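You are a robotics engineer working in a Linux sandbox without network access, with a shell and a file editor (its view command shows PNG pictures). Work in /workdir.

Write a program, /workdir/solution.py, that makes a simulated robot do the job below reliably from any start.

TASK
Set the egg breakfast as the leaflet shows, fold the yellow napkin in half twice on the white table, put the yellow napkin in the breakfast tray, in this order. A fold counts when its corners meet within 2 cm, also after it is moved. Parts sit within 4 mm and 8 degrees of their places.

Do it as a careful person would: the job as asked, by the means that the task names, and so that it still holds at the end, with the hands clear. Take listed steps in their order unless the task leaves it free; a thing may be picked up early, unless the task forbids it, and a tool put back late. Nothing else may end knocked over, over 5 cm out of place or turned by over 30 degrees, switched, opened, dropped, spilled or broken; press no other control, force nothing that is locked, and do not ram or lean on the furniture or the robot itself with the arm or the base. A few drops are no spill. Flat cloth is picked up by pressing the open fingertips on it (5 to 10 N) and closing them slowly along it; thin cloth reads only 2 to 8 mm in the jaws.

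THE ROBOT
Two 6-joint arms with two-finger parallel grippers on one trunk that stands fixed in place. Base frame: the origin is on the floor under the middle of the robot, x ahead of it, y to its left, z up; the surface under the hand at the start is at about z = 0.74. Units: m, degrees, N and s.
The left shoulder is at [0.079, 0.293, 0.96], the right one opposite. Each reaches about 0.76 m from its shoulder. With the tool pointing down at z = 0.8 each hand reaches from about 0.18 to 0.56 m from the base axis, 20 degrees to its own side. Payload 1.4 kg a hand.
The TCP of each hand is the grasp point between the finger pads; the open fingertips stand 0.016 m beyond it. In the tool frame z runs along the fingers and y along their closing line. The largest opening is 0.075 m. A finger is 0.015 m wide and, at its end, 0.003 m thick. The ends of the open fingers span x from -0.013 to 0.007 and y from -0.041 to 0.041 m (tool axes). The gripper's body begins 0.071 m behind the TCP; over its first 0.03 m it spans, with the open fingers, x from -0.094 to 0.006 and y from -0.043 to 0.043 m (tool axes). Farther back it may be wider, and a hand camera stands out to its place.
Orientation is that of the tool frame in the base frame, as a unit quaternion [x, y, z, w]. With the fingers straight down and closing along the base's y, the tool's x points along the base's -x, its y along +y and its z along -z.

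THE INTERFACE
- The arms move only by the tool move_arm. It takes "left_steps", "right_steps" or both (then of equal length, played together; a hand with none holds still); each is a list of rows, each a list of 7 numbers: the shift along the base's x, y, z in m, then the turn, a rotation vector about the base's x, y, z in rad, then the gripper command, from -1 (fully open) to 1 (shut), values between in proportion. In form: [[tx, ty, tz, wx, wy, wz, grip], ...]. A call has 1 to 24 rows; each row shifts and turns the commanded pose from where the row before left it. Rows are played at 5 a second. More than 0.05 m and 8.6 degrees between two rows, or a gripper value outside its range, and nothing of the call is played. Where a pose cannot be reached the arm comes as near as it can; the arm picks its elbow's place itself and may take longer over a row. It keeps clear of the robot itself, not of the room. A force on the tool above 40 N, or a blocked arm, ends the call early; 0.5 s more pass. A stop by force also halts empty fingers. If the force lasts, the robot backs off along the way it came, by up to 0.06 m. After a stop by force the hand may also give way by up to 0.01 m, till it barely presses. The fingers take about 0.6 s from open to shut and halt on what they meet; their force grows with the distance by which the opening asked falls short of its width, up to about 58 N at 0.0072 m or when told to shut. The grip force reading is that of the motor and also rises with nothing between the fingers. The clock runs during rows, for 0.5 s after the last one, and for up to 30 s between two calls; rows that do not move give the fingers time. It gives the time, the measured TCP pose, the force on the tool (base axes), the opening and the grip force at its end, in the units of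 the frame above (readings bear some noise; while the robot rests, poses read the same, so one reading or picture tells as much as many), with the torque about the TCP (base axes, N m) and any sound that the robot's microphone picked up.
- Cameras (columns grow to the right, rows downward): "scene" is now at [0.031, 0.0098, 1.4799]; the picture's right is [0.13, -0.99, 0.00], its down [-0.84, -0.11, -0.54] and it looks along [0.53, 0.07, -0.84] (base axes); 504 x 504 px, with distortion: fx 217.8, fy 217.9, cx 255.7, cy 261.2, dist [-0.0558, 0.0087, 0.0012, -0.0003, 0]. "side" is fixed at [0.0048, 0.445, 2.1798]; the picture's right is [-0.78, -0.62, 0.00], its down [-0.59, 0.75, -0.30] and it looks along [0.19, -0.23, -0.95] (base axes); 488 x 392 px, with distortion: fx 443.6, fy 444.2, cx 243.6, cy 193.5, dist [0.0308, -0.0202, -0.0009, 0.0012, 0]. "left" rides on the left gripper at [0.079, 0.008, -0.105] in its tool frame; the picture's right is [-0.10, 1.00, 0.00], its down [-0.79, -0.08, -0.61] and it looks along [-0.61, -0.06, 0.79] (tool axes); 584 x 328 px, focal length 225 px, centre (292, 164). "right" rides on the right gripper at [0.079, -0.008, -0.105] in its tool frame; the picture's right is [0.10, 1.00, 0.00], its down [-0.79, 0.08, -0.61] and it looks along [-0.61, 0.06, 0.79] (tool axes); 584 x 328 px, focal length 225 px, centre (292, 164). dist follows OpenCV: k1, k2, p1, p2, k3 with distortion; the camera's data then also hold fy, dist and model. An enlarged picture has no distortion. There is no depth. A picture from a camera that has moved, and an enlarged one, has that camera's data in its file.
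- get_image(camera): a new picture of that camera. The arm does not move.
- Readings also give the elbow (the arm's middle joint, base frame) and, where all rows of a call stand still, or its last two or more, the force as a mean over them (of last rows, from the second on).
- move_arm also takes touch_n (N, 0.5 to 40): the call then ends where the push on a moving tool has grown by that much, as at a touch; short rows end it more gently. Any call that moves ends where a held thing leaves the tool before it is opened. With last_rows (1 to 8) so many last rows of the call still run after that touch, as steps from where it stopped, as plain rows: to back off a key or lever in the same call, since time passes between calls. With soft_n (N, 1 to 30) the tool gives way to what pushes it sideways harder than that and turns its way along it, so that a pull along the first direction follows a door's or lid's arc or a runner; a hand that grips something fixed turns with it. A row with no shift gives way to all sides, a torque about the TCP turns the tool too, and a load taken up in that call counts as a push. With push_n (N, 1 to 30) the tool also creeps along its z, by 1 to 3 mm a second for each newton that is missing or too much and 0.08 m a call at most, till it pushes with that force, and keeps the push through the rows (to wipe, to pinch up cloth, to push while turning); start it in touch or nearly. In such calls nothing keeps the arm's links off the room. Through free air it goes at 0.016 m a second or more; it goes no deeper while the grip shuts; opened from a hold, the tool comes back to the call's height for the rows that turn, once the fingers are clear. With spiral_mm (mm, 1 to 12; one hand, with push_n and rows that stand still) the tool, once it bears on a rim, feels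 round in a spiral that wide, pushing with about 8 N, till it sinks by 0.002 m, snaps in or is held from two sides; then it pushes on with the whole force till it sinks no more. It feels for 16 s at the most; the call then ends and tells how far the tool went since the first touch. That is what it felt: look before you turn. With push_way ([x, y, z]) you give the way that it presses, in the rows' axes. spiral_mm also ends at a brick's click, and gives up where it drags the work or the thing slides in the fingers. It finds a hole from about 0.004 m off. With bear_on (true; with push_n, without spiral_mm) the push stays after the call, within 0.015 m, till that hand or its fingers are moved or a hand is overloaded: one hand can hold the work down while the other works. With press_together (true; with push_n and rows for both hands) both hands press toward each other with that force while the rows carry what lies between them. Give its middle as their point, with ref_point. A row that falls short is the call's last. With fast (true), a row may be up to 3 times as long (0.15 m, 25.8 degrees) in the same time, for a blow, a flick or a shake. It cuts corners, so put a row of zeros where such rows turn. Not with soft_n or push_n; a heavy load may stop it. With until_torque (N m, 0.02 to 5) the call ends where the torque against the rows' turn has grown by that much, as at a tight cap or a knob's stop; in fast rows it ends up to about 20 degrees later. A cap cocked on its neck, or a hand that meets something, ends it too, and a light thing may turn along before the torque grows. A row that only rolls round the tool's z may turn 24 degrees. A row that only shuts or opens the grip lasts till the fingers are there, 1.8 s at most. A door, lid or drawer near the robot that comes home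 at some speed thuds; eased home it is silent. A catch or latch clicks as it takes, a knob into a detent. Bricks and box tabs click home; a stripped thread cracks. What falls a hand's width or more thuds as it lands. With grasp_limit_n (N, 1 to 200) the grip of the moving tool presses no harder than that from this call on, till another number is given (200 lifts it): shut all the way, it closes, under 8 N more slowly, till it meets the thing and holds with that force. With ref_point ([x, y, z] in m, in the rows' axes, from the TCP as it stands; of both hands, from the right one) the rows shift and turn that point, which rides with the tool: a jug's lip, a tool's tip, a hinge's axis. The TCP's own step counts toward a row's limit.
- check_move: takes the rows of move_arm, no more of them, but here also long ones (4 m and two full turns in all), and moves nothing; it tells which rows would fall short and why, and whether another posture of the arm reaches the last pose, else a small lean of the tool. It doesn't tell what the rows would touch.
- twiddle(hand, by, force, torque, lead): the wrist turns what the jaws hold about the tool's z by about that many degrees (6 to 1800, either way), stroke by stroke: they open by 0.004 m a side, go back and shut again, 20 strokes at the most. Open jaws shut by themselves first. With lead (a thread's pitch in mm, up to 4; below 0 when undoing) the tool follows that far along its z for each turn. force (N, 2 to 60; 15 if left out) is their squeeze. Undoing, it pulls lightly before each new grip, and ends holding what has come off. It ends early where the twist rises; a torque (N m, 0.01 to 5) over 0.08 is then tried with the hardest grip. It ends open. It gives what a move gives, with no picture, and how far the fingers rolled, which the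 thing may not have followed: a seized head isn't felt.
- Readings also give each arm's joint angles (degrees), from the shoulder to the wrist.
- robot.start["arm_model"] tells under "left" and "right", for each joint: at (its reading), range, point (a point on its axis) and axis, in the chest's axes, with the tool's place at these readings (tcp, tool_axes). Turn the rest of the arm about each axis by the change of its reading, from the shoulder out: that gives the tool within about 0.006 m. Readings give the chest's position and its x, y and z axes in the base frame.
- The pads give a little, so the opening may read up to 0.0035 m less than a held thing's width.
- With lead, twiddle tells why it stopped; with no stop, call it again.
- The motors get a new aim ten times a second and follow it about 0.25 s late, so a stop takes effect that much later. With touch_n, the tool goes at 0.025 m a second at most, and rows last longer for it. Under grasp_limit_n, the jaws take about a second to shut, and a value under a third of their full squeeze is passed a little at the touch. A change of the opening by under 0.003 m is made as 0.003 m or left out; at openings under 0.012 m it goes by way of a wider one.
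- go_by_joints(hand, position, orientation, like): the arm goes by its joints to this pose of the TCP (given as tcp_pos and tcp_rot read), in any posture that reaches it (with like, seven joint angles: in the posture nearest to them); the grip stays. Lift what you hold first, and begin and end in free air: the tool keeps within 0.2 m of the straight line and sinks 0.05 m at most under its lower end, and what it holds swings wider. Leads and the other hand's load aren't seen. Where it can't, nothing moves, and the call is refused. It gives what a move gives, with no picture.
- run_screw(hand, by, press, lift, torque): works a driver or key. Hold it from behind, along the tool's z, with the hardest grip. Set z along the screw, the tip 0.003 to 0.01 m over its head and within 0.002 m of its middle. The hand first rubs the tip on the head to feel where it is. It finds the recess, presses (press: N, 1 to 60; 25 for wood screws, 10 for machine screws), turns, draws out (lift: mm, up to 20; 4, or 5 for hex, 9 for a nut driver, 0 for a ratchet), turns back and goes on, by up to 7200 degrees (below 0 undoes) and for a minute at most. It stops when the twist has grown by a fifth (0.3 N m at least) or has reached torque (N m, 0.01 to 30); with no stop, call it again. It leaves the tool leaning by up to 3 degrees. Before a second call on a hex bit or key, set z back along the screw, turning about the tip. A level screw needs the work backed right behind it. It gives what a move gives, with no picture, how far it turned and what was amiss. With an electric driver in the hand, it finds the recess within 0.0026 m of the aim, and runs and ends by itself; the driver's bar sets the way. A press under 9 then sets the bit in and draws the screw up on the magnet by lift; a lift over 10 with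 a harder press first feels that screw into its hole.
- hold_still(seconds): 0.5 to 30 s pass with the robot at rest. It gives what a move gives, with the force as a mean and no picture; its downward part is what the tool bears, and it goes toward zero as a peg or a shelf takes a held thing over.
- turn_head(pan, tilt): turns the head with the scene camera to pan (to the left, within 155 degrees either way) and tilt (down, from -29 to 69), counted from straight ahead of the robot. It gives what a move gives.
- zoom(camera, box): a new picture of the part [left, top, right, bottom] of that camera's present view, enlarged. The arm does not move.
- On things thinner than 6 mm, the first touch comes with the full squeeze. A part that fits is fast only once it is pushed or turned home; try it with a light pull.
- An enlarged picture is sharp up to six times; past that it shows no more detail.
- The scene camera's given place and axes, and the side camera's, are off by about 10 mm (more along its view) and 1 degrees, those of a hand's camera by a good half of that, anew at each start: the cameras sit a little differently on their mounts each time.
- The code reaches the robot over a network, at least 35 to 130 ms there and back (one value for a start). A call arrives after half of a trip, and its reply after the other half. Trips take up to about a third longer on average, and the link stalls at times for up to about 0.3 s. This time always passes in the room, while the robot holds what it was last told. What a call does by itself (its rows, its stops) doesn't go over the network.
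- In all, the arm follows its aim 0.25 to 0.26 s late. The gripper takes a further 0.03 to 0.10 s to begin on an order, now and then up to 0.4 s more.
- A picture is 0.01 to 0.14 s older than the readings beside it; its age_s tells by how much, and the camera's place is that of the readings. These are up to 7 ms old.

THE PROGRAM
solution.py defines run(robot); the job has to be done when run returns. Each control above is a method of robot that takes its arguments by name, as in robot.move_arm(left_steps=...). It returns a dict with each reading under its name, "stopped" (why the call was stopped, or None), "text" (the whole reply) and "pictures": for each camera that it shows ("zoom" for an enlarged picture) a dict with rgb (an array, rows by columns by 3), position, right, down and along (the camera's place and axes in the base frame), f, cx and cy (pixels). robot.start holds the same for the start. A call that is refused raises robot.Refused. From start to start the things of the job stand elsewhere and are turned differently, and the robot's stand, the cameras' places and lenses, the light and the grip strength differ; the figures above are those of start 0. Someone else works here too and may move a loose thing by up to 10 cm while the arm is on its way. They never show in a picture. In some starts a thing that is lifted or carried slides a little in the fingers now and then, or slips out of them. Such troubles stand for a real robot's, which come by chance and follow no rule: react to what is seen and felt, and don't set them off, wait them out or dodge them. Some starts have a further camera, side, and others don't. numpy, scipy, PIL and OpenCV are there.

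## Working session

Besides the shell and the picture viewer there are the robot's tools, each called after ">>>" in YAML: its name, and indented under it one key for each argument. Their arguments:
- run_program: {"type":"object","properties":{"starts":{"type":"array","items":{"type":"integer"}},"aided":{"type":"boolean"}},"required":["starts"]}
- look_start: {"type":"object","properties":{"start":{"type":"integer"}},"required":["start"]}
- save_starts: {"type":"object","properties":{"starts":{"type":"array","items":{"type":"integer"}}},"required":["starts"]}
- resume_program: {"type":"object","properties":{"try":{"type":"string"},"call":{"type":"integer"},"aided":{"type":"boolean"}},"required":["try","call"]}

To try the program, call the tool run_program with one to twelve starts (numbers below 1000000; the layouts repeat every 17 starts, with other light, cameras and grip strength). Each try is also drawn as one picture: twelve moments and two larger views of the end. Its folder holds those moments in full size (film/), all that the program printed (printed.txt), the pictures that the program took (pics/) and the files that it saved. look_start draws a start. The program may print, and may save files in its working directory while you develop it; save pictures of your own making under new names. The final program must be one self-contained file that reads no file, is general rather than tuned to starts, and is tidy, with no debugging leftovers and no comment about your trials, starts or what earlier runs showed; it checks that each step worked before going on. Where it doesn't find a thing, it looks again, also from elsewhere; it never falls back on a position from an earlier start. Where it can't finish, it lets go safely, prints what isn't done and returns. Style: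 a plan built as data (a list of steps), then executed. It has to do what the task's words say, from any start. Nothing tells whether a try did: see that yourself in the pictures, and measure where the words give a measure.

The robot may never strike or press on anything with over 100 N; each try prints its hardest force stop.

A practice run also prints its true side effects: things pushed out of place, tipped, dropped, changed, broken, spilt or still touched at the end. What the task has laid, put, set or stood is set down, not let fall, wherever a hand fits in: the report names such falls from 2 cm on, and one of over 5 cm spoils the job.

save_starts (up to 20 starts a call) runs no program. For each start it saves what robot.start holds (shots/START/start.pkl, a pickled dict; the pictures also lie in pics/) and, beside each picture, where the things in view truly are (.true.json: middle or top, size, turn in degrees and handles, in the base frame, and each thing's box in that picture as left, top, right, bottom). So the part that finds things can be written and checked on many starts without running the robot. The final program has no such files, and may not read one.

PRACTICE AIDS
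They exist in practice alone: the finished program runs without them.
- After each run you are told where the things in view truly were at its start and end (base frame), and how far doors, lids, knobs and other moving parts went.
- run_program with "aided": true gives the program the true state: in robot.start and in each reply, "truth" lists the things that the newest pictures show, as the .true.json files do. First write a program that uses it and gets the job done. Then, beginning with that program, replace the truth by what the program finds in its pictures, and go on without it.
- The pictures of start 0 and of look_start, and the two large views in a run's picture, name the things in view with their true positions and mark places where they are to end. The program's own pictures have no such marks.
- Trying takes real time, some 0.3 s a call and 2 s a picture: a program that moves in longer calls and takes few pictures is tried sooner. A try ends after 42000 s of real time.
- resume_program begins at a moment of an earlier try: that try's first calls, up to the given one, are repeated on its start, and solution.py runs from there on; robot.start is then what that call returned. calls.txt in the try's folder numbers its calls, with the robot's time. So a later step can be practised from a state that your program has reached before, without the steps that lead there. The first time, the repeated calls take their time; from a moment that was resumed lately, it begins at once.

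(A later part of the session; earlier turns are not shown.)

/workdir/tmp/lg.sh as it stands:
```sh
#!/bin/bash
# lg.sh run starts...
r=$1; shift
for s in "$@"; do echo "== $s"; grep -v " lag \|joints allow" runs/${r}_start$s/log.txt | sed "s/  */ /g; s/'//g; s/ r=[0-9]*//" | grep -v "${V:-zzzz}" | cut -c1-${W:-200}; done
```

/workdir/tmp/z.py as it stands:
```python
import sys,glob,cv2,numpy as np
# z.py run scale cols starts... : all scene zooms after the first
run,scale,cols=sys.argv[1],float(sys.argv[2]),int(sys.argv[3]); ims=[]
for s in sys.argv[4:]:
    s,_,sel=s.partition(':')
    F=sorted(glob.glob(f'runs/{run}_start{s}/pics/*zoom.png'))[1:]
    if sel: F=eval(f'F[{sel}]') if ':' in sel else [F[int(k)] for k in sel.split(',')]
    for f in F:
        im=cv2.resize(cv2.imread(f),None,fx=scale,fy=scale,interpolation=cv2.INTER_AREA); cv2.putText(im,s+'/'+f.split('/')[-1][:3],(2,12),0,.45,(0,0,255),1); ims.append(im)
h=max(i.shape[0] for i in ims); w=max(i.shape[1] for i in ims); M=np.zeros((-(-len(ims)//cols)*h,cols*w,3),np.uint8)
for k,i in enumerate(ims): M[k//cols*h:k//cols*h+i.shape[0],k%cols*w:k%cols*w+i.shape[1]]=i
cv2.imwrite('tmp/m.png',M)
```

>>> run_program:
  starts: [0,1,2,3,4,5,6,9,10,13,14,16]
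  aided: true

```text
start 0: the program ran to its end; ended at 172 s after 89 calls; force stops 0; side effects: et napkin is still touched; picture: runs/021_start0/film.png
truly, at the start (base frame, m): breakfast tray middle [0.46, -0.02, 0.751], turned -96.0 degrees; egg cup middle [0.412, -0.222, 0.765], turned -91.0 degrees; brown boiled egg middle [0.511, -0.377, 0.768], turned -163.0 degrees; egg cup middle [0.43, -0.41, 0.761], turned 118.0 degrees; white boiled egg middle [0.487, -0.223, 0.776], turned -91.0 degrees; salt shaker middle [0.562, -0.225, 0.772], turned -91.0 degrees; pepper shaker middle [0.561, -0.292, 0.772], turned -91.0 degrees; wooden egg spoon middle [0.331, -0.255, 0.756], turned -91.0 degrees; yellow napkin middle [0.44, 0.292, 0.742], its own corners [[0.619, 0.116, 0.74], [0.619, 0.469, 0.74], [0.259, 0.466, 0.74], [0.259, 0.116, 0.74]], 100% lying open; white table top [0.596, -0.19, 0.74], turned 90.0 degrees; breakfast tray top [0.403, -0.014, 0.746], turned -96.0 degrees; egg cup tray middle [0.436, -0.257, 0.748], turned -91.0 degrees
truly, at the end (base frame, m): breakfast tray middle [0.491, 0.01, 0.751], turned -108.0 degrees; egg cup middle [0.412, -0.222, 0.765], turned -91.0 degrees; brown boiled egg middle [0.511, -0.377, 0.768], turned -163.0 degrees; egg cup middle [0.43, -0.41, 0.761], turned 118.0 degrees; white boiled egg middle [0.487, -0.223, 0.776], turned -91.0 degrees; salt shaker middle [0.562, -0.225, 0.772], turned -91.0 degrees; pepper shaker middle [0.561, -0.292, 0.772], turned -91.0 degrees; wooden egg spoon middle [0.331, -0.255, 0.756], turned -91.0 degrees; yellow napkin middle [0.483, 0.359, 0.838], its own corners [[0.517, 0.214, 0.74], [0.472, 0.483, 0.741], [0.444, 0.341, 1.03], [0.486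, 0.36, 0.745]], 27% lying open; white table top [0.596, -0.19, 0.74], turned 90.0 degrees; breakfast tray top [0.436, 0.028, 0.746], turned -108.0 degrees
Traceback (most recent call last):
  File "solution.py", line 885, in run
    try: fn(rec)
         ~~^^^^^
  File "solution.py", line 1475, in run
    if straddle(c,R,P,way,pitch,.022): break
       ~~~~~~~~^^^^^^^^^^^^^^^^^^^^^^
  File "solution.py", line 1395, in straddle
    body.move({a:a.line(T,.05)},rest=1,free=False); eyes(c,[a],0); shut_on(c,a,T,1) if 0 else body.play({a:[a.aim]*6},{a:[.05,.03,.015,0,0,0]})
    ~~~~~~~~~^^^^^^^^^^^^^^^^^^^^^^^^^^^^^^^^^^^^^
  File "solution.py", line 646, in move
    raise Trouble(f'the {arm.side} arm cannot reach there')
<run_path>.Trouble: the right arm cannot reach there

start 1: the program ran to its end; ended at 185 s after 102 calls; force stops 0; side effects: et napkin is still touched; picture: runs/021_start1/film.png
truly, at the start (base frame, m): breakfast tray middle [0.444, -0.028, 0.751], turned -95.0 degrees; egg cup middle [0.431, -0.229, 0.765], turned -87.0 degrees; brown boiled egg middle [0.509, -0.293, 0.776], turned -87.0 degrees; egg cup middle [0.434, -0.297, 0.765], turned -87.0 degrees; white boiled egg middle [0.424, -0.413, 0.768], turned 34.0 degrees; salt shaker middle [0.58, -0.22, 0.772], turned -87.0 degrees; pepper shaker middle [0.584, -0.288, 0.772], turned -87.0 degrees; wooden egg spoon middle [0.353, -0.268, 0.756], turned -87.0 degrees; yellow napkin middle [0.444, 0.319, 0.742], its own corners [[0.623, 0.143, 0.74], [0.624, 0.496, 0.74], [0.264, 0.493, 0.74], [0.263, 0.144, 0.74]], 100% lying open; white table top [0.596, -0.19, 0.74], turned 90.0 degrees; breakfast tray top [0.387, -0.024, 0.746], turned -95.0 degrees; egg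 cup tray middle [0.457, -0.261, 0.748], turned -87.0 degrees
truly, at the end (base frame, m): breakfast tray middle [0.444, -0.028, 0.751], turned -95.0 degrees; egg cup middle [0.431, -0.229, 0.765], turned -87.0 degrees; brown boiled egg middle [0.509, -0.293, 0.776], turned -87.0 degrees; egg cup middle [0.434, -0.297, 0.765], turned -87.0 degrees; white boiled egg middle [0.424, -0.413, 0.768], turned 34.0 degrees; salt shaker middle [0.58, -0.22, 0.772], turned -87.0 degrees; pepper shaker middle [0.584, -0.288, 0.772], turned -87.0 degrees; wooden egg spoon middle [0.353, -0.268, 0.756], turned -87.0 degrees; yellow napkin middle [0.439, 0.375, 0.745], its own corners [[0.383, 0.218, 0.763], [0.344, 0.542, 0.751], [0.368, 0.529, 0.747], [0.401, 0.203, 0.76]], 47% lying open; white table top [0.596, -0.19, 0.74], turned 90.0 degrees; breakfast tray top [0.387, -0.024, 0.746], turned -95.0 degrees
Traceback (most recent call last):
  File "solution.py", line 885, in run
    try: fn(rec)
         ~~^^^^^
  File "solution.py", line 1485, in run
    if side_grip(c,L,K[[1,2],0].mean()+.055): break
       ~~~~~~~~~^^^^^^^^^^^^^^^^^^^^^^^^^^^^
  File "solution.py", line 1377, in side_grip
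    else: raise Trouble('stuck')
          ^^^^^^^^^^^^^^^^^^^^^^
<run_path>.Trouble: stuck

start 2: the program ran to its end; ended at 173 s after 93 calls; force stops 0; side effects: none; picture: runs/021_start2/film.png
truly, at the start (base frame, m): breakfast tray middle [0.522, -0.155, 0.751], turned -84.0 degrees; egg cup middle [0.528, -0.554, 0.761], turned 168.0 degrees; brown boiled egg middle [0.538, -0.445, 0.776], turned -94.0 degrees; egg cup middle [0.465, -0.41, 0.765], turned 130.0 degrees; white boiled egg middle [0.542, -0.377, 0.776], turned -94.0 degrees; salt shaker middle [0.617, -0.382, 0.772], turned -94.0 degrees; pepper shaker middle [0.613, -0.45, 0.772], turned -94.0 degrees; wooden egg spoon middle [0.385, -0.401, 0.756], turned -94.0 degrees; yellow napkin middle [0.515, 0.129, 0.742], its own corners [[0.693, -0.049, 0.74], [0.696, 0.305, 0.74], [0.336, 0.304, 0.74], [0.333, -0.045, 0.74]], 100% lying open; white table top [0.646, -0.34, 0.74], turned 90.0 degrees; breakfast tray top [0.465, -0.162, 0.746], turned -84.0 degrees; egg cup tray middle [0.49, -0.407, 0.748], turned -94.0 degrees
truly, at the end (base frame, m): breakfast tray middle [0.447, -0.101, 0.751], turned -58.0 degrees; egg cup middle [0.528, -0.554, 0.761], turned 168.0 degrees; brown boiled egg middle [0.538, -0.445, 0.776], turned -94.0 degrees; egg cup middle [0.465, -0.41, 0.765], turned 130.0 degrees; white boiled egg middle [0.542, -0.377, 0.776], turned -94.0 degrees; salt shaker middle [0.617, -0.382, 0.772], turned -94.0 degrees; pepper shaker middle [0.613, -0.45, 0.772], turned -94.0 degrees; wooden egg spoon middle [0.385, -0.401, 0.756], turned -94.0 degrees; yellow napkin middle [0.488, 0.146, 0.75], its own corners [[0.377, 0.038, 0.745],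 [0.454, 0.209, 0.75], [0.466, 0.305, 0.742], [0.408, 0.017, 0.753]], 29% lying open; white table top [0.646, -0.34, 0.74], turned 90.0 degrees; breakfast tray top [0.398, -0.131, 0.746], turned -58.0 degrees

start 3: the program ran to its end; ended at 271 s after 146 calls; force stops 0; side effects: none; picture: runs/021_start3/film.png
truly, at the start (base frame, m): breakfast tray middle [0.502, -0.083, 0.751], turned -82.0 degrees; egg cup middle [0.483, -0.276, 0.765], turned -90.0 degrees; brown boiled egg middle [0.47, -0.344, 0.772], turned -161.0 degrees; egg cup middle [0.489, -0.45, 0.761], turned -88.0 degrees; white boiled egg middle [0.558, -0.276, 0.776], turned -90.0 degrees; salt shaker middle [0.633, -0.276, 0.772], turned -90.0 degrees; pepper shaker middle [0.633, -0.344, 0.772], turned -90.0 degrees; wooden egg spoon middle [0.403, -0.311, 0.756], turned -90.0 degrees; yellow napkin middle [0.484, 0.279, 0.742], its own corners [[0.669, 0.109, 0.74], [0.657, 0.463, 0.74], [0.298, 0.447, 0.74], [0.309, 0.098, 0.74]], 100% lying open; white table top [0.646, -0.24, 0.74], turned 90.0 degrees; breakfast tray top [0.445, -0.091, 0.746], turned -82.0 degrees; egg cup tray middle [0.508, -0.31, 0.748], turned -90.0 degrees
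truly, at the end (base frame, m): breakfast tray middle [0.502, -0.083, 0.751], turned -82.0 degrees; egg cup middle [0.483, -0.276, 0.765], turned -90.0 degrees; brown boiled egg middle [0.47, -0.344, 0.772], turned -161.0 degrees; egg cup middle [0.489, -0.45, 0.761], turned -88.0 degrees; white boiled egg middle [0.558, -0.276, 0.776], turned -90.0 degrees; salt shaker middle [0.633, -0.276, 0.772], turned -90.0 degrees; pepper shaker middle [0.633, -0.344, 0.772], turned -90.0 degrees; wooden egg spoon middle [0.403, -0.311, 0.756], turned -90.0 degrees; yellow napkin middle [0.425, -0.088, 0.757], its own corners [[0.395, -0.13, 0.746], [0.37, -0.167, 0.773], [0.38, -0.194, 0.765], [0.373, -0.173, 0.755]], 18% lying open; white table top [0.646, -0.24, 0.74], turned 90.0 degrees; breakfast tray top [0.445, -0.091, 0.746], turned -82.0 degrees

start 4: the program ran to its end; ended at 180 s after 97 calls; force stops 0; side effects: et napkin is still touched; picture: runs/021_start4/film.png
truly, at the start (base frame, m): breakfast tray middle [0.393, -0.063, 0.751], turned -92.0 degrees; egg cup middle [0.384, -0.296, 0.765], turned 29.0 degrees; brown boiled egg middle [0.45, -0.438, 0.768], turned 110.0 degrees; egg cup middle [0.37, -0.423, 0.761], turned -35.0 degrees; white boiled egg middle [0.461, -0.27, 0.776], turned -89.0 degrees; salt shaker middle [0.536, -0.268, 0.772], turned -89.0 degrees; pepper shaker middle [0.537, -0.336, 0.772], turned -89.0 degrees; wooden egg spoon middle [0.306, -0.308, 0.756], turned -89.0 degrees; yellow napkin middle [0.409, 0.259, 0.742], its own corners [[0.607, 0.104, 0.74], [0.567, 0.456, 0.74], [0.21, 0.412, 0.74], [0.249, 0.064, 0.74]], 100% lying open; white table top [0.546, -0.24, 0.74], turned 90.0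 degrees; breakfast tray top [0.336, -0.061, 0.746], turned -92.0 degrees; egg cup tray middle [0.411, -0.305, 0.748], turned -89.0 degrees
truly, at the end (base frame, m): breakfast tray middle [0.393, -0.063, 0.751], turned -92.0 degrees; egg cup middle [0.384, -0.296, 0.765], turned 29.0 degrees; brown boiled egg middle [0.45, -0.438, 0.768], turned 110.0 degrees; egg cup middle [0.37, -0.423, 0.761], turned -35.0 degrees; white boiled egg middle [0.461, -0.27, 0.776], turned -89.0 degrees; salt shaker middle [0.536, -0.268, 0.772], turned -89.0 degrees; pepper shaker middle [0.537, -0.336, 0.772], turned -89.0 degrees; wooden egg spoon middle [0.306, -0.308, 0.756], turned -89.0 degrees; yellow napkin middle [0.446, 0.329, 0.748], its own corners [[0.31, 0.189, 0.74], [0.428, 0.485, 0.723], [0.419, 0.502, 0.743], [0.354, 0.18, 0.75]], 45% lying open; white table top [0.546, -0.24, 0.74], turned 90.0 degrees; breakfast tray top [0.336, -0.061, 0.746], turned -92.0 degrees
Traceback (most recent call last):
  File "solution.py", line 885, in run
    try: fn(rec)
         ~~^^^^^
  File "solution.py", line 1485, in run
    if side_grip(c,L,K[[1,2],0].mean()+.055): break
       ~~~~~~~~~^^^^^^^^^^^^^^^^^^^^^^^^^^^^
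  File "solution.py", line 1377, in side_grip
    else: raise Trouble('stuck')
          ^^^^^^^^^^^^^^^^^^^^^^
<run_path>.Trouble: stuck

start 5: the program ran to its end; ended at 268 s after 150 calls; force stops 0; side effects: none; picture: runs/021_start5/film.png
truly, at the start (base frame, m): breakfast tray middle [0.479, -0.115, 0.751], turned -90.0 degrees; egg cup middle [0.425, -0.315, 0.765], turned -91.0 degrees; brown boiled egg middle [0.51, -0.504, 0.768], turned 26.0 degrees; egg cup middle [0.423, -0.383, 0.765], turned -91.0 degrees; white boiled egg middle [0.5, -0.317, 0.776], turned -91.0 degrees; salt shaker middle [0.575, -0.319, 0.772], turned -91.0 degrees; pepper shaker middle [0.573, -0.387, 0.772], turned -91.0 degrees; wooden egg spoon middle [0.344, -0.348, 0.756], turned -91.0 degrees; yellow napkin middle [0.443, 0.202, 0.742], its own corners [[0.612, 0.016, 0.74], [0.632, 0.369, 0.74], [0.273, 0.386, 0.74], [0.252, 0.038, 0.74]], 100% lying open; white table top [0.596, -0.29, 0.74], turned 90.0 degrees; breakfast tray top [0.421, -0.115, 0.746], turned -90.0 degrees; egg cup tray middle [0.449, -0.35, 0.748], turned -91.0 degrees
truly, at the end (base frame, m): breakfast tray middle [0.479, -0.115, 0.751], turned -90.0 degrees; egg cup middle [0.425, -0.315, 0.765], turned -91.0 degrees; brown boiled egg middle [0.51, -0.504, 0.768], turned 26.0 degrees; egg cup middle [0.423, -0.383, 0.765], turned -91.0 degrees; white boiled egg middle [0.5, -0.317, 0.776], turned -91.0 degrees; salt shaker middle [0.575, -0.319, 0.772], turned -91.0 degrees; pepper shaker middle [0.573, -0.387, 0.772], turned -91.0 degrees; wooden egg spoon middle [0.344, -0.348, 0.756], turned -91.0 degrees; yellow napkin middle [0.394, -0.122, 0.758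], its own corners [[0.349, -0.148, 0.746], [0.357, -0.184, 0.769], [0.325, -0.208, 0.753], [0.353, -0.2, 0.749]], 23% lying open; white table top [0.596, -0.29, 0.74], turned 90.0 degrees; breakfast tray top [0.421, -0.115, 0.746], turned -90.0 degrees

start 6: the program ran to its end; ended at 185 s after 100 calls; force stops 0; side effects: et napkin is still touched; picture: runs/021_start6/film.png
truly, at the start (base frame, m): breakfast tray middle [0.467, -0.162, 0.751], turned -89.0 degrees; egg cup middle [0.482, -0.537, 0.761], turned -26.0 degrees; brown boiled egg middle [0.508, -0.444, 0.776], turned -90.0 degrees; egg cup middle [0.407, -0.39, 0.765], turned 98.0 degrees; white boiled egg middle [0.407, -0.529, 0.768], turned 108.0 degrees; salt shaker middle [0.583, -0.376, 0.772], turned -90.0 degrees; pepper shaker middle [0.583, -0.444, 0.772], turned -90.0 degrees; wooden egg spoon middle [0.353, -0.41, 0.756], turned -90.0 degrees; yellow napkin middle [0.442, 0.173, 0.742], its own corners [[0.633, 0.011, 0.74], [0.608, 0.363, 0.74], [0.25, 0.334, 0.74], [0.274, -0.014, 0.74]], 100% lying open; white table top [0.596, -0.34, 0.74], turned 90.0 degrees; breakfast tray top [0.409, -0.162, 0.746], turned -89.0 degrees; egg cup tray middle [0.458, -0.41, 0.748], turned -90.0 degrees
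truly, at the end (base frame, m): breakfast tray middle [0.467, -0.162, 0.751], turned -89.0 degrees; egg cup middle [0.482, -0.537, 0.761], turned -26.0 degrees; brown boiled egg middle [0.508, -0.444, 0.776], turned -90.0 degrees; egg cup middle [0.407, -0.39, 0.765], turned 98.0 degrees; white boiled egg middle [0.407, -0.529, 0.768], turned 108.0 degrees; salt shaker middle [0.583, -0.376, 0.772], turned -90.0 degrees; pepper shaker middle [0.583, -0.444, 0.772], turned -90.0 degrees; wooden egg spoon middle [0.353, -0.41, 0.756], turned -90.0 degrees; yellow napkin middle [0.465, 0.236, 0.745], its own corners [[0.379, 0.057, 0.74], [0.423, 0.386, 0.711], [0.439, 0.387, 0.715], [0.366, 0.085, 0.746]], 44% lying open; white table top [0.596, -0.34, 0.74], turned 90.0 degrees; breakfast tray top [0.409, -0.162, 0.746], turned -89.0 degrees; egg cup tray middle [0.458, -0.41, 0.748], turned -90.0 degrees
Traceback (most recent call last):
  File "solution.py", line 885, in run
    try: fn(rec)
         ~~^^^^^
  File "solution.py", line 1485, in run
    if side_grip(c,L,K[[1,2],0].mean()+.055): break
       ~~~~~~~~~^^^^^^^^^^^^^^^^^^^^^^^^^^^^
  File "solution.py", line 1377, in side_grip
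    else: raise Trouble('stuck')
          ^^^^^^^^^^^^^^^^^^^^^^
<run_path>.Trouble: stuck

start 9: the program ran to its end; ended at 83 s after 40 calls; force stops 0; side effects: et napkin is still touched; picture: runs/021_start9/film.png
truly, at the start (base frame, m): breakfast tray middle [0.526, -0.123, 0.751], turned -92.0 degrees; egg cup middle [0.513, -0.317, 0.765], turned -172.0 degrees; brown boiled egg middle [0.451, -0.481, 0.768], turned -64.0 degrees; egg cup middle [0.496, -0.393, 0.765], turned -89.0 degrees; white boiled egg middle [0.549, -0.484, 0.768], turned -4.0 degrees; salt shaker middle [0.645, -0.323, 0.772], turned -89.0 degrees; pepper shaker middle [0.646, -0.391, 0.772], turned -89.0 degrees; wooden egg spoon middle [0.416, -0.36, 0.756], turned -89.0 degrees; yellow napkin middle [0.529, 0.217, 0.742], its own corners [[0.695, 0.029, 0.74], [0.72, 0.382, 0.74], [0.361, 0.403, 0.74], [0.336, 0.055, 0.74]], 100% lying open; white table top [0.646, -0.29, 0.74], turned 90.0 degrees; breakfast tray top [0.469, -0.121, 0.746], turned -92.0 degrees; egg cup tray middle [0.521, -0.359, 0.748], turned -89.0 degrees
truly, at the end (base frame, m): breakfast tray middle [0.526, -0.123, 0.751], turned -92.0 degrees; egg cup middle [0.513, -0.317, 0.765], turned -172.0 degrees; brown boiled egg middle [0.451, -0.481, 0.768], turned -64.0 degrees; egg cup middle [0.496, -0.393, 0.765], turned -89.0 degrees; white boiled egg middle [0.549, -0.484, 0.768], turned -4.0 degrees; salt shaker middle [0.645, -0.323, 0.772], turned -89.0 degrees; pepper shaker middle [0.646, -0.391, 0.772], turned -89.0 degrees; wooden egg spoon middle [0.416, -0.36, 0.756], turned -89.0 degrees; yellow napkin middle [0.522, 0.24, 0.741], its own corners [[0.675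, 0.038, 0.74], [0.725, 0.392, 0.74], [0.369, 0.44, 0.751], [0.319, 0.088, 0.74]], 100% lying open; white table top [0.646, -0.29, 0.74], turned 90.0 degrees; breakfast tray top [0.469, -0.121, 0.746], turned -92.0 degrees
Traceback (most recent call last):
  File "solution.py", line 885, in run
    try: fn(rec)
         ~~^^^^^
  File "solution.py", line 1466, in run
    if side_grip(c,L,K[2,0]+.021): break
       ~~~~~~~~~^^^^^^^^^^^^^^^^^
  File "solution.py", line 1377, in side_grip
    else: raise Trouble('stuck')
          ^^^^^^^^^^^^^^^^^^^^^^
<run_path>.Trouble: stuck

start 10: the program ran to its end; ended at 225 s after 124 calls; force stops 0; side effects: none; picture: runs/021_start10/film.png
truly, at the start (base frame, m): breakfast tray middle [0.525, -0.217, 0.751], turned -93.0 degrees; egg cup middle [0.482, -0.416, 0.765], turned -89.0 degrees; brown boiled egg middle [0.56, -0.586, 0.768], turned 35.0 degrees; egg cup middle [0.452, -0.602, 0.761], turned 121.0 degrees; white boiled egg middle [0.512, -0.474, 0.772], turned -4.0 degrees; salt shaker middle [0.632, -0.412, 0.772], turned -89.0 degrees; pepper shaker middle [0.634, -0.48, 0.772], turned -89.0 degrees; wooden egg spoon middle [0.403, -0.453, 0.756], turned -89.0 degrees; yellow napkin middle [0.523, 0.124, 0.742], its own corners [[0.702, -0.053, 0.74], [0.703, 0.3, 0.74], [0.343, 0.298, 0.74], [0.342, -0.052, 0.74]], 100% lying open; white table top [0.646, -0.39, 0.74], turned 90.0 degrees; breakfast tray top [0.467, -0.214, 0.746], turned -93.0 degrees; egg cup tray middle [0.508, -0.449, 0.748], turned -89.0 degrees
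truly, at the end (base frame, m): breakfast tray middle [0.525, -0.217, 0.751], turned -93.0 degrees; egg cup middle [0.482, -0.416, 0.765], turned -89.0 degrees; brown boiled egg middle [0.56, -0.586, 0.768], turned 35.0 degrees; egg cup middle [0.452, -0.602, 0.761], turned 121.0 degrees; white boiled egg middle [0.512, -0.474, 0.772], turned -4.0 degrees; salt shaker middle [0.632, -0.412, 0.772], turned -89.0 degrees; pepper shaker middle [0.634, -0.48, 0.772], turned -89.0 degrees; wooden egg spoon middle [0.403, -0.453, 0.756], turned -89.0 degrees; yellow napkin middle [0.404, 0.252, 0.748], its own corners [[0.357, 0.178, 0.751], [0.351, 0.177, 0.775], [0.365, 0.17, 0.746], [0.365, 0.159, 0.743]], 24% lying open; white table top [0.646, -0.39, 0.74], turned 90.0 degrees; breakfast tray top [0.467, -0.214, 0.746], turned -93.0 degrees
Traceback (most recent call last):
  File "solution.py", line 885, in run
    try: fn(rec)
         ~~^^^^^
  File "solution.py", line 1493, in run
    if side_grip(c,L,x): break
       ~~~~~~~~~^^^^^^^
  File "solution.py", line 1377, in side_grip
    else: raise Trouble('stuck')
          ^^^^^^^^^^^^^^^^^^^^^^
<run_path>.Trouble: stuck

start 13: the program ran to its end; ended at 230 s after 127 calls; force stops 0; side effects: none; picture: runs/021_start13/film.png
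truly, at the start (base frame, m): breakfast tray middle [0.41, -0.108, 0.751], turned 92.0 degrees; egg cup middle [0.356, -0.319, 0.765], turned -115.0 degrees; brown boiled egg middle [0.384, -0.514, 0.768], turned 157.0 degrees; egg cup middle [0.456, -0.465, 0.761], turned 6.0 degrees; white boiled egg middle [0.454, -0.322, 0.776], turned -92.0 degrees; salt shaker middle [0.529, -0.324, 0.772], turned -92.0 degrees; pepper shaker middle [0.527, -0.392, 0.772], turned -92.0 degrees; wooden egg spoon middle [0.298, -0.351, 0.756], turned -92.0 degrees; yellow napkin middle [0.421, 0.199, 0.742], its own corners [[0.6, 0.023, 0.74], [0.601, 0.376, 0.74], [0.24, 0.373, 0.74], [0.24, 0.024, 0.74]], 100% lying open; white table top [0.546, -0.29, 0.74], turned 90.0 degrees; breakfast tray top [0.467, -0.106, 0.746], turned 92.0 degrees; egg cup tray middle [0.403, -0.354, 0.748], turned -92.0 degrees; leaflet middle [0.738, -0.011, 0.873], turned -99.0 degrees
truly, at the end (base frame, m): breakfast tray middle [0.41, -0.108, 0.751], turned 92.0 degrees; egg cup middle [0.356, -0.319, 0.765], turned -115.0 degrees; brown boiled egg middle [0.384, -0.514, 0.768], turned 157.0 degrees; egg cup middle [0.456, -0.465, 0.761], turned 6.0 degrees; white boiled egg middle [0.454, -0.322, 0.776], turned -92.0 degrees; salt shaker middle [0.529, -0.324, 0.772], turned -92.0 degrees; pepper shaker middle [0.527, -0.392, 0.772], turned -92.0 degrees; wooden egg spoon middle [0.298, -0.351, 0.756], turned -92.0 degrees; yellow napkin middle [0.414, 0.351, 0.748], its own corners [[0.321, 0.275, 0.74], [0.336, 0.288, 0.756], [0.337, 0.287, 0.741], [0.347, 0.276, 0.741]], 22% lying open; white table top [0.546, -0.29, 0.74], turned 90.0 degrees; breakfast tray top [0.467, -0.106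, 0.746], turned 92.0 degrees; egg cup tray middle [0.403, -0.354, 0.748], turned -92.0 degrees
Traceback (most recent call last):
  File "solution.py", line 885, in run
    try: fn(rec)
         ~~^^^^^
  File "solution.py", line 1493, in run
    if side_grip(c,L,x): break
       ~~~~~~~~~^^^^^^^
  File "solution.py", line 1377, in side_grip
    else: raise Trouble('stuck')
          ^^^^^^^^^^^^^^^^^^^^^^
<run_path>.Trouble: stuck

start 14: the program ran to its end; ended at 100 s after 44 calls; force stops 0; side effects: et napkin is still touched; picture: runs/021_start14/film.png
truly, at the start (base frame, m): breakfast tray middle [0.477, -0.071, 0.751], turned 92.0 degrees; egg cup middle [0.405, -0.352, 0.765], turned 90.0 degrees; brown boiled egg middle [0.398, -0.307, 0.765], turned 53.0 degrees; egg cup middle [0.5, -0.441, 0.761], turned 12.0 degrees; white boiled egg middle [0.428, -0.456, 0.768], turned -26.0 degrees; salt shaker middle [0.583, -0.276, 0.772], turned -90.0 degrees; pepper shaker middle [0.583, -0.344, 0.772], turned -90.0 degrees; wooden egg spoon middle [0.353, -0.311, 0.756], turned -90.0 degrees; yellow napkin middle [0.471, 0.249, 0.742], its own corners [[0.65, 0.073, 0.74], [0.651, 0.426, 0.74], [0.29, 0.423, 0.74], [0.29, 0.074, 0.74]], 100% lying open; white table top [0.596, -0.24, 0.74], turned 90.0 degrees; breakfast tray top [0.535, -0.069, 0.746], turned 92.0 degrees; egg cup tray middle [0.458, -0.31, 0.748], turned -90.0 degrees
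truly, at the end (base frame, m): breakfast tray middle [0.477, -0.071, 0.751], turned 92.0 degrees; egg cup middle [0.405, -0.352, 0.765], turned 90.0 degrees; brown boiled egg middle [0.398, -0.307, 0.765], turned 53.0 degrees; egg cup middle [0.5, -0.441, 0.761], turned 12.0 degrees; white boiled egg middle [0.428, -0.456, 0.768], turned -26.0 degrees; salt shaker middle [0.583, -0.276, 0.772], turned -90.0 degrees; pepper shaker middle [0.583, -0.344, 0.772], turned -90.0 degrees; wooden egg spoon middle [0.353, -0.311, 0.756], turned -90.0 degrees; yellow napkin middle [0.489, 0.3, 0.741], its own corners [[0.658, 0.112, 0.74], [0.68, 0.463, 0.74], [0.322, 0.488, 0.751], [0.3, 0.134, 0.74]], 100% lying open; white table top [0.596, -0.24, 0.74], turned 90.0 degrees; breakfast tray top [0.535, -0.069, 0.746], turned 92.0 degrees
Traceback (most recent call last):
  File "solution.py", line 885, in run
    try: fn(rec)
         ~~^^^^^
  File "solution.py", line 1466, in run
    if side_grip(c,L,K[2,0]+.021): break
       ~~~~~~~~~^^^^^^^^^^^^^^^^^
  File "solution.py", line 1377, in side_grip
    else: raise Trouble('stuck')
          ^^^^^^^^^^^^^^^^^^^^^^
<run_path>.Trouble: stuck

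start 16: the program ran to its end; ended at 269 s after 146 calls; force stops 0; side effects: none; picture: runs/021_start16/film.png
truly, at the start (base frame, m): breakfast tray middle [0.495, -0.242, 0.751], turned -92.0 degrees; egg cup middle [0.439, -0.506, 0.765], turned 89.0 degrees; brown boiled egg middle [0.508, -0.494, 0.776], turned -90.0 degrees; egg cup middle [0.478, -0.614, 0.761], turned 131.0 degrees; white boiled egg middle [0.508, -0.426, 0.776], turned -90.0 degrees; salt shaker middle [0.583, -0.426, 0.772], turned -90.0 degrees; pepper shaker middle [0.583, -0.494, 0.772], turned -90.0 degrees; wooden egg spoon middle [0.353, -0.461, 0.756], turned -90.0 degrees; yellow napkin middle [0.473, 0.112, 0.742], its own corners [[0.623, -0.089, 0.74], [0.678, 0.26, 0.74], [0.321, 0.312, 0.74], [0.267, -0.033, 0.74]], 100% lying open; white table top [0.596, -0.39, 0.74], turned 90.0 degrees; breakfast tray top [0.437, -0.24, 0.746], turned -92.0 degrees; egg cup tray middle [0.458, -0.46, 0.748], turned -90.0 degrees
truly, at the end (base frame, m): breakfast tray middle [0.495, -0.242, 0.751], turned -92.0 degrees; egg cup middle [0.439, -0.506, 0.765], turned 89.0 degrees; brown boiled egg middle [0.508, -0.494, 0.776], turned -90.0 degrees; egg cup middle [0.478, -0.614, 0.761], turned 131.0 degrees; white boiled egg middle [0.508, -0.426, 0.776], turned -90.0 degrees; salt shaker middle [0.583, -0.426, 0.772], turned -90.0 degrees; pepper shaker middle [0.583, -0.494, 0.772], turned -90.0 degrees; wooden egg spoon middle [0.353, -0.461, 0.756], turned -90.0 degrees; yellow napkin middle [0.418, -0.248, 0.76], its own corners [[0.432, -0.266, 0.746], [0.329, -0.291, 0.762], [0.347, -0.314, 0.763], [0.381, -0.303, 0.752]], 20% lying open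; white table top [0.596, -0.39, 0.74], turned 90.0 degrees; breakfast tray top [0.437, -0.24, 0.746], turned -92.0 degrees; egg cup tray middle [0.458, -0.46, 0.748], turned -90.0 degrees
```

```bash
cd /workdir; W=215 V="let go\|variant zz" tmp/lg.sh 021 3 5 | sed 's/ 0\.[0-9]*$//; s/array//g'
```

```text
== 3
[0 t=0] variant [0.15 0.11 0.27] 0.04 40 12 120
[17 t=38] plan J0.1 turn 0 bulge 0 [ 240.1 -151.1 0. ] [27.7 10.2 0. ]
[22 t=52] touched [0. 0. 1.] depth 1 held 19.8 miss -2.5 sd 2.4 [-2.8 0.5 8.9] [l h0 p80 x[0, 0, 0] m42 g244 c89 a480 J0][l h0 p80 x[0, -6, 0] m27 g272 c89 a480 J0]
[23 t=53] dragged [27.7 10.2] err [([ 0.7, -1.4, 1.7])] z19.6 F6.3 g0.0
[25 t=56] brought [[694, 113, 0], [685, 472, 0], [325, 458, 0], [334, 107, 0]]
[30 t=67] touched [0. 0. 1.] depth 1 held 17.9 miss 2.2 sd 1.8 [-1. -1.6 7.1] [l h-48 p32 x[0, 0, 0] m29 g60 c27 a480 J0][l h-48 p32 x[0, 0, 0] m29 g69 c56 a480 J0]
[34 t=70] dragged [ 0. 23.] err [([-0.5, 0.6, 2.8]), 9.0, 1.0] z13.1 F5.8 g0.0
[36 t=72] at edge [[678, 126, 0], [687, 483, -1], [328, 493, -4], [318, 136, 0]]
[40 t=85] touched [0. 0. 1.] depth 1 held 35.7 miss -12.2 sd 2.9 [-1.1 -4.1 8.5] [r h40 p48 x[0, 0, 0] m61 g56 c56 a180 J0]
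[45 t=95] touched [0. 1. 0.] depth 1 held 18.6 miss -6.2 sd 4.2 [ 0.1 9.5 -2.1] [l h-47 p27 x[0, 0, 0] m26 g58 c84 a185 J0]
[48 t=100] side grip [l h-47 p27 x[0, 0, 0] m26 g58 c84 a185 J0] err [-0.8 2.2 -2.2] z20.3 F3.7 g1.6
[49 t=100] L holds [-19.1 24.7 9.2]
[50 t=107] sail m26 g53 [(z280.6 F-1.6 g1.6, [-1, -1, 1], [l h-48 p55 x[0, 0, 0] m26 g245 c270 a65 J0])]
[51 t=107] sail [[676, 141, 0], [543, 451, 7], [455, 267, 292], [317, 135, 5]] 1.032
[55 t=110] before straddle [[675, 141, 0], [542, 450, 7], [456, 267, 292], [316, 137, 5]] 1.032
[58 t=116] straddled [r h42 p41 x[-2, 2, -1] m63 g40 c66 a140 J0] z28.4 F2.1 g1.6
[59 t=116] R holds (tool) [ 31.5 -18.7 -13.6]
[60 t=116] both [[670, 137, 0], [543, 449, 6], [456, 267, 292], [324, 138, 2]] 1.032
[60 t=116] holds [(25.0, 20.7), (32.3, 22.0)]
[61 t=122] hung m7 g41 [(z371.3 F-2.2 g1.6, [-3, -6, 1], [l h-29 p47 x[10, -28, 2] m7 g239 c270 a194 J2]), (z372.5 F4.6 g1.6, [-1, 6, 3], [r h56 p49 x[20, -36, 0] m10 g199 c270 a210 J5])]
[62 t=122] hung [[382, 109, 42], [393, 428, 38], [362, 432, 382], [397, 105, 360]] 1.122
[63 t=129] laid half m7 g193 [(z182.5 F-0.9 g1.6, [-3, -8, 4], [l h-49 p50 x[9, -16, -3] m7 g315 c202 a233 J1]), (z179.3 F-1.3 g1.6, [-1, 4, 2], [r h34 p47 x[34, -22, -3] m8 g274 c138 a219 J6])]
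[64 t=129] laid half [[371, 105, 0], [377, 427, 8], [559, 429, 189], [586, 100, 176]]
[67 t=136] came back m8 g86 [(z44.3 F3.0 g1.6, [-2, -3, 1], [l h-49 p28 x[0, 0, 0] m25 g92 c54 a188 J0]), (z37.0 F1.0 g1.6, [-1, 3, -10], [r h-8 p44 x[0, 0, 0] m27 g86 c49 a146 J0])]
[68 t=136] came back [[377, 92, 0], [381, 430, 8], [398, 438, 47], [415, 94, 41]] 03:[-38, -2, -41] 12:[-17, -8, -39]
[70 t=136] by [([12., -2.]), ([ 6., -2.]), ([-16. , -9.5]), ([-38.6, 1.8])]
[71 t=140] placed m24 g36 [(z18.5 F4.2 g1.6, [0, -1, 2], [l h-48 p27 x[0, 0, 0] m24 g72 c27 a111 J0]), (z21.8 F2.9 g1.6, [0, 4, 2], [r h-8 p41 x[0, 0, 0] m33 g36 c35 a112 J0])]
[72 t=140] placed [[383, 81, 0], [383, 431, 5], [383, 430, 21], [377, 95, 26]] 03:[6, -14, -26] 12:[0, 1, -16]
[77 t=145] R gone [[383, 81, 0], [383, 431, 4], [383, 431, 21], [363, 95, 10]] 03:[20, -14, -10] 12:[0, 0, -17]
[80 t=150] L gone [[383, 81, 0], [383, 432, 3], [377, 427, 17], [363, 95, 10]] 03:[20, -14, -10] 12:[6, 5, -14]
[83 t=157] FOLD 1 [[383, 81, 0], [383, 432, 3], [377, 427, 17], [363, 95, 10]] 03:[20, -14, -10] 12:[6, 5, -14]
[86 t=165] touched [0. 0. 1.] depth 1 held 20.2 miss 2.0 sd 0.6 [-2. -1.1 8.2] [l h-49 p33 x[0, 0, 0] m30 g128 c13 a480 J0][l h-49 p33 x[0, 0, 0] m30 g134 c52 a480 J0]
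[90 t=169] dragged [ 0. 52.1] err [([ 0. , -1.5, 2.8]), 13.1, 0.1] z15.6 F6.8 g0.0
[92 t=171] at edge [[371, 139, 0], [380, 490, -1], [375, 486, 18], [360, 155, 10]] 03:[11, -16, -10] 12:[5, 4, -19]
[97 t=180] touched [0. 1. 0.] depth 1 held 14.4 miss -0.9 sd 1.0 [ 0.6 7.3 -3. ] [l h-47 p27 x[0, 0, 0] m24 g120 c55 a480 J0]
[100 t=184] side grip [l h-47 p27 x[0, 0, 0] m24 g120 c55 a480 J0] err [-1.6 1.3 0.1] z20.0 F3.0 g1.6
[101 t=184] fold over: along 53.0 bite 21.6 yaw -2
[102 t=189] top m24 g93 [(z168.4 F0.1 g1.6, [-4, 0, 2], [l h-2 p43 x[0, 0, 0] m27 g108 c167 a480 J0])]
[103 t=189] top [[371, 144, 0], [374, 321, 174], [364, 315, 165], [366, 159, 11]] 03:[5, -15, -11] 12:[10, 6, 9]
[104 t=193] over m24 g81 [(z51.4 F2.2 g2.0, [1, -3, -1], [l h22 p36 x[0, 0, 0] m31 g81 c61 a379 J0])]
[105 t=193] over [[375, 129, 0], [372, 174, 51], [363, 173, 39], [368, 141, 11]] 03:[7, -12, -11] 12:[9, 1, 12] 01:[3, -45, -51] 32:[5, -32, -28]
[106 t=193] by [ 4. -37.6]
[107 t=197] placed m32 g81 [(z24.5 F3.8 g2.0, [3, -5, 1], [l h22 p36 x[0, 0, 0] m39 g86 c35 a349 J0])]
[108 t=197] placed [[384, 99, 0], [382, 147, 30], [378, 131, 29], [374, 109, 18]] 03:[10, -10, -18] 12:[4, 16, 1] 01:[2, -48, -30] 32:[-4, -22, -11]
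[113 t=207] FOLD 2 [[382, 98, 0], [381, 144, 30], [374, 133, 30], [370, 107, 14]] 03:[12, -9, -14] 12:[7, 11, 0] 01:[1, -46, -30] 32:[-4, -26, -16]
[117 t=217] touched [0. 0. 1.] depth 1 held 18.7 miss 3.5 sd 1.2 [-2.1 -0.3 6.8] [l h-48 p32 x[0, 0, 0] m38 g140 c14 a480 J0][l h-48 p32 x[0, 0, 0] m29 g118 c54 a480 J0]
[121 t=224] dragged [-26.8 191.4] err [([0.9, 0.8, 3.2]), 16.6, -0.4] z19.7 F5.8 g0.0
[123 t=226] at edge [[347, 302, 0], [347, 346, 34], [343, 333, 31], [337, 312, 16]] 03:[10, -10, -16] 12:[4, 13, 3] 01:[0, -44, -34] 32:[-6, -21, -15]
[128 t=235] touched [0. 1. 0.] depth 1 held 10.1 miss 4.0 sd 0.5 [-0.5 3.5 -1. ] [l h-47 p27 x[0, 0, 0] m24 g122 c54 a480 J0]
[129 t=237] stuck [ -1.8 -4.6 -27.2]
[132 t=242] side grip [l h-47 p27 x[0, 0, 0] m24 g122 c54 a480 J0] err [-2.6 1.1 -0.5] z23.5 F3.9 g2.0
[134 t=247] lifted m24 g105 [(z222.0 F0.0 g2.0, [-2, -2, 2], [l h-15 p43 x[0, 0, 0] m48 g151 c221 a480 J0])]
[135 t=247] lifted [[377, 430, 33], [353, 362, 70], [354, 377, 53], [363, 423, 40]] 03:[14, 7, -7] 12:[-1, -15, 17] 01:[24, 68, -37] 32:[9, 46, -13]
[136 t=247] reach -5.0
[138 t=255] over bed m18 g145 [(z208.4 F-1.9 g2.0, [-3, -2, 1], [l h-11 p42 x[0, 0, 0] m18 g158 c171 a194 J0])]
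[139 t=255] over bed [[397, -165, 9], [376, -231, 45], [379, -219, 29], [384, -174, 15]] 03:[13, 9, -6] 12:[-3, -12, 16] 01:[21, 66, -36] 32:[5, 45, -14]
[140 t=261] laid m19 g84 [(z37.1 F2.3 g2.0, [-1, -7, 10], [l h-26 p32 x[0, 0, 0] m37 g84 c12 a324 J0])]
[141 t=261] laid [[396, -130, 6], [371, -166, 35], [381, -193, 24], [375, -173, 14]] 03:[21, 43, -8] 12:[-10, 27, 11] 01:[25, 36, -29] 32:[-6, 20, -10]
[146 t=271] IN TRAY [[395, -130, 6], [370, -167, 33], [380, -194, 25], [373, -173, 15]] 03:[22, 43, -9] 12:[-10, 27, 8] 01:[25, 37, -27] 32:[-7, 21, -10]
[146 t=271] bed [[32.0, -56.0, 0.0], [65.0, -85.0, 27.0], [93.0, -79.0, 19.0], [71.0, -83.0, 9.0]]
== 5
[0 t=0] variant [0.16 0.08 0.28] 0.04 40 12 130
[17 t=37] plan J0.5 turn 3 bulge 0 [ 225.3 -172.5 0. ] [63.4 36. 0. ]
[22 t=49] touched [0. 0. 1.] depth 1 held 18.3 miss -3.0 sd 2.2 [ 5.5 -0.4 9.8] [l h-7 p80 x[0, 0, 0] m48 g207 c89 a480 J0][l h-7 p80 x[0, -10, 1] m27 g271 c89 a480 J0]
[23 t=52] dragged [63.4 36. ] err [([-2.4, -1.9, 1.2])] z19.1 F7.6 g0.0
[25 t=54] brought [[673, 48, 0], [688, 407, 0], [328, 417, 0], [313, 67, 0]]
[28 t=63] touched [0. 0. 1.] depth 1 held 15.0 miss 4.2 sd 1.9 [-2.7 -3.6 7.1] [l h-48 p32 x[0, 0, 0] m28 g59 c31 a480 J0][l h-48 p32 x[0, 0, 0] m28 g59 c48 a480 J0]
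[32 t=67] dragged [ 0. 14.] err [([ 1. , -0.1, 2.4]), 10.0, -0.0] z13.4 F7.4 g0.0
[34 t=69] at edge [[663, 56, 0], [692, 413, 0], [333, 442, -4], [304, 85, 0]]
[38 t=82] touched [0. 0. 1.] depth 1 held 31.6 miss -11.5 sd 3.0 [-0.1 -0.9 8.9] [r h40 p48 x[0, 0, 0] m59 g42 c33 a198 J0]
[43 t=92] touched [0. 1. 0.] depth 1 held 15.1 miss -3.0 sd 4.3 [-0.4 6.3 -3.3] [l h-47 p27 x[0, 0, 0] m24 g28 c66 a203 J0]
[44 t=94] stuck [-1.3 3.2 -5.9]
[47 t=99] side grip [l h-47 p27 x[0, 0, 0] m24 g28 c66 a203 J0] err [-2.8 -0.2 -5. ] z17.6 F1.8 g1.9
[48 t=99] L holds [-16.5 16. 6.3]
[50 t=106] sail m25 g30 [(z294.9 F-3.5 g1.9, [-2, -1, 2], [l h-48 p55 x[0, 0, 0] m30 g261 c235 a67 J0])]
[51 t=106] sail [[656, 80, 0], [489, 354, 2], [451, 193, 301], [301, 86, 22]] 1.041
[56 t=111] before straddle [[649, 75, 0], [489, 353, 2], [451, 192, 301], [293, 104, 12]] 1.041
[59 t=116] straddled [r h40 p50 x[-7, 10, -1] m56 g33 c61 a108 J2] z59.3 F1.0 g1.5
[60 t=116] R holds (tool) [39.3 17.9 4.6]
[61 t=116] both [[649, 75, 0], [489, 353, 2], [451, 192, 302], [302, 109, 18]] 1.042
[61 t=116] holds [(14.9, 18.3), (37.5, 22.0)]
[62 t=123] hung m-3 g35 [(z373.7 F1.4 g1.9, [-2, -5, 1], [l h-35 p47 x[9, -24, 2] m7 g240 c235 a185 J2]), (z366.6 F2.7 g1.5, [-2, 6, -2], [r h12 p46 x[34, -7, -3] m7 g164 c235 a156 J5])]
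[63 t=123] hung [[401, 81, 19], [394, 405, 36], [367, 387, 381], [412, 71, 364]] 1.121
[64 t=129] laid half m7 g166 [(z187.4 F-1.0 g1.9, [-4, -7, 6], [l h-56 p49 x[7, -12, 0] m9 g315 c207 a216 J1]), (z185.4 F1.4 g1.5, [0, 9, 7], [r h25 p53 x[31, -13, -9] m7 g286 c138 a216 J5])]
[65 t=129] laid half [[386, 54, 0], [392, 382, 0], [561, 385, 191], [606, 63, 165]]
[68 t=135] came back m8 g101 [(z41.9 F-0.7 g1.9, [-4, -4, -2], [l h-49 p28 x[0, 0, 0] m25 g102 c62 a205 J0]), (z45.9 F-2.7 g1.5, [-2, 9, -1], [r h-8 p44 x[0, 0, 0] m43 g101 c49 a171 J0])]
[69 t=135] came back [[388, 55, 0], [392, 383, 0], [412, 391, 42], [437, 46, 28]] 03:[-49, 9, -28] 12:[-20, -8, -42]
[71 t=135] by [([27., 0.]), ([22., 0.]), ([-19.2, -8.9]), ([-40. , 9.3])]
[72 t=138] placed m23 g50 [(z18.4 F1.9 g1.9, [-1, 0, 2], [l h-48 p27 x[0, 0, 0] m23 g81 c38 a141 J0]), (z25.7 F2.1 g1.5, [-1, 5, 6], [r h-8 p41 x[0, 0, 0] m39 g50 c18 a144 J0])]
[73 t=138] placed [[352, 58, 0], [391, 382, 0], [396, 385, 19], [394, 49, 5]] 03:[-42, 9, -5] 12:[-5, -3, -19]
[78 t=143] R gone [[343, 61, 0], [392, 383, 0], [396, 386, 19], [389, 53, 4]] 03:[-46, 8, -4] 12:[-4, -3, -19]
[81 t=148] L gone [[344, 61, 0], [392, 383, 0], [387, 385, 7], [389, 53, 4]] 03:[-45, 8, -4] 12:[5, -2, -7]
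[84 t=155] FOLD 1 [[344, 61, 0], [392, 383, 0], [387, 385, 7], [389, 53, 4]] 03:[-45, 8, -4] 12:[5, -2, -7]
[88 t=163] touched [0. 0. 1.] depth 1 held 19.6 miss 2.0 sd 0.6 [-2. -1.2 6.8] [l h-49 p33 x[0, 0, 0] m32 g135 c13 a480 J0][l h-49 p33 x[0, 0, 0] m30 g135 c52 a480 J0]
[93 t=169] dragged [ 0. 48.9] err [([ 0.7, -0.9, 2.7]), 11.9, 5.9] z15.1 F7.7 g0.0
[95 t=171] at edge [[347, 120, 0], [391, 436, -19], [385, 446, 7], [393, 113, 6]] 03:[-46, 7, -6] 12:[6, -10, -26]
[100 t=180] touched [0. 1. 0.] depth 1 held 13.9 miss -0.3 sd 1.1 [ 0.7 5. -3.3] [l h-47 p27 x[0, 0, 0] m23 g114 c52 a480 J0]
[103 t=185] side grip [l h-47 p27 x[0, 0, 0] m23 g114 c52 a480 J0] err [2.1 2.7 2.9] z21.3 F4.4 g1.9
[104 t=185] fold over: along 51.8 bite 13.4 yaw -5
[105 t=189] top m23 g104 [(z171.6 F-3.6 g1.9, [3, -2, 6], [l h1 p40 x[0, 0, 0] m26 g112 c158 a480 J0])]
[106 t=189] top [[345, 130, 0], [397, 286, 160], [375, 260, 167], [394, 118, 7]] 03:[-49, 12, -7] 12:[22, 26, -7]
[107 t=193] over m26 g83 [(z50.6 F2.5 g1.9, [2, -3, 0], [l h24 p30 x[0, 0, 0] m32 g83 c45 a320 J0])]
[108 t=193] over [[345, 130, 0], [385, 148, 35], [362, 127, 35], [391, 116, 12]] 03:[-46, 14, -12] 12:[23, 21, 0] 01:[-40, -18, -35] 32:[29, -11, -23]
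[109 t=193] by [ -5.2 -10.7]
[110 t=196] placed m31 g78 [(z27.6 F5.2 g1.9, [3, -3, 6], [l h24 p30 x[0, 0, 0] m31 g79 c16 a310 J0])]
[111 t=196] placed [[344, 122, 0], [384, 134, 12], [362, 109, 12], [388, 108, 9]] 03:[-44, 14, -9] 12:[22, 25, 0] 01:[-40, -12, -12] 32:[26, -1, -3]
[117 t=207] FOLD 2 [[343, 125, 0], [383, 132, 15], [359, 110, 8], [386, 110, 6]] 03:[-43, 15, -6] 12:[24, 22, 7] 01:[-40, -7, -15] 32:[27, 0, -2]
[122 t=218] touched [0. 0. 1.] depth 1 held 19.5 miss 2.6 sd 0.9 [-0.7 -0.6 7.2] [l h-48 p32 x[0, 0, 0] m38 g137 c14 a480 J0][l h-48 p32 x[0, 0, 0] m28 g110 c54 a480 J0]
[126 t=224] dragged [-25.7 147.5] err [([-1.3, 2.3, 2. ]), 10.8, -0.7] z18.8 F5.3 g0.0
[128 t=226] at edge [[319, 282, 0], [359, 292, 15], [335, 269, 9], [363, 268, 6]] 03:[-44, 14, -6] 12:[24, 23, 6] 01:[-40, -10, -15] 32:[28, -1, -3]
[133 t=235] touched [0. 1. 0.] depth 1 held 13.2 miss 0.5 sd 0.5 [ 0.7 3.9 -2.9] [l h-47 p27 x[0, 0, 0] m23 g115 c52 a480 J0]
[136 t=240] side grip [l h-47 p27 x[0, 0, 0] m23 g115 c52 a480 J0] err [ 1.4 4. -2.3] z24.8 F3.8 g1.9
[138 t=244] lifted m24 g105 [(z219.9 F-2.4 g1.9, [-2, -2, 0], [l h-15 p43 x[0, 0, 0] m44 g157 c220 a480 J0])]
[139 t=244] lifted [[387, 396, 48], [365, 321, 74], [346, 330, 45], [370, 331, 50]] 03:[17, 65, -2] 12:[19, -9, 29] 01:[22, 75, -26] 32:[24, 1, 5]
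[140 t=244] reach -5.0
[142 t=251] over bed m25 g133 [(z212.1 F-1.4 g1.9, [-4, -3, 5], [l h-19 p42 x[0, 0, 0] m25 g133 c171 a161 J0])]
[143 t=251] over bed [[367, -165, 26], [342, -239, 56], [323, -232, 27], [347, -230, 31]] 03:[20, 65, -5] 12:[19, -7, 29] 01:[25, 74, -30] 32:[24, 2, 4]
[144 t=258] laid m26 g83 [(z40.8 F4.8 g1.9, [1, -8, 14], [l h-34 p32 x[0, 0, 0] m37 g84 c12 a316 J0])]
[145 t=258] laid [[349, -148, 6], [356, -184, 30], [326, -207, 13], [353, -199, 9]] 03:[-4, 51, -3] 12:[30, 23, 17] 01:[-7, 36, -24] 32:[27, 8, -4]
[150 t=268] IN TRAY [[349, -148, 6], [357, -184, 29], [325, -208, 13], [353, -200, 9]] 03:[-4, 52, -3] 12:[32, 24, 16] 01:[-8, 36, -23] 32:[28, 8, -4]
[150 t=268] bed [[33.0, -74.0, 0.0], [69.0, -66.0, 23.0], [93.0, -98.0, 7.0], [85.0, -70.0, 3.0]]
```

```bash
cd /workdir; python3 tmp/z.py 021 0.5 6 3
```

```text
(no output)
```

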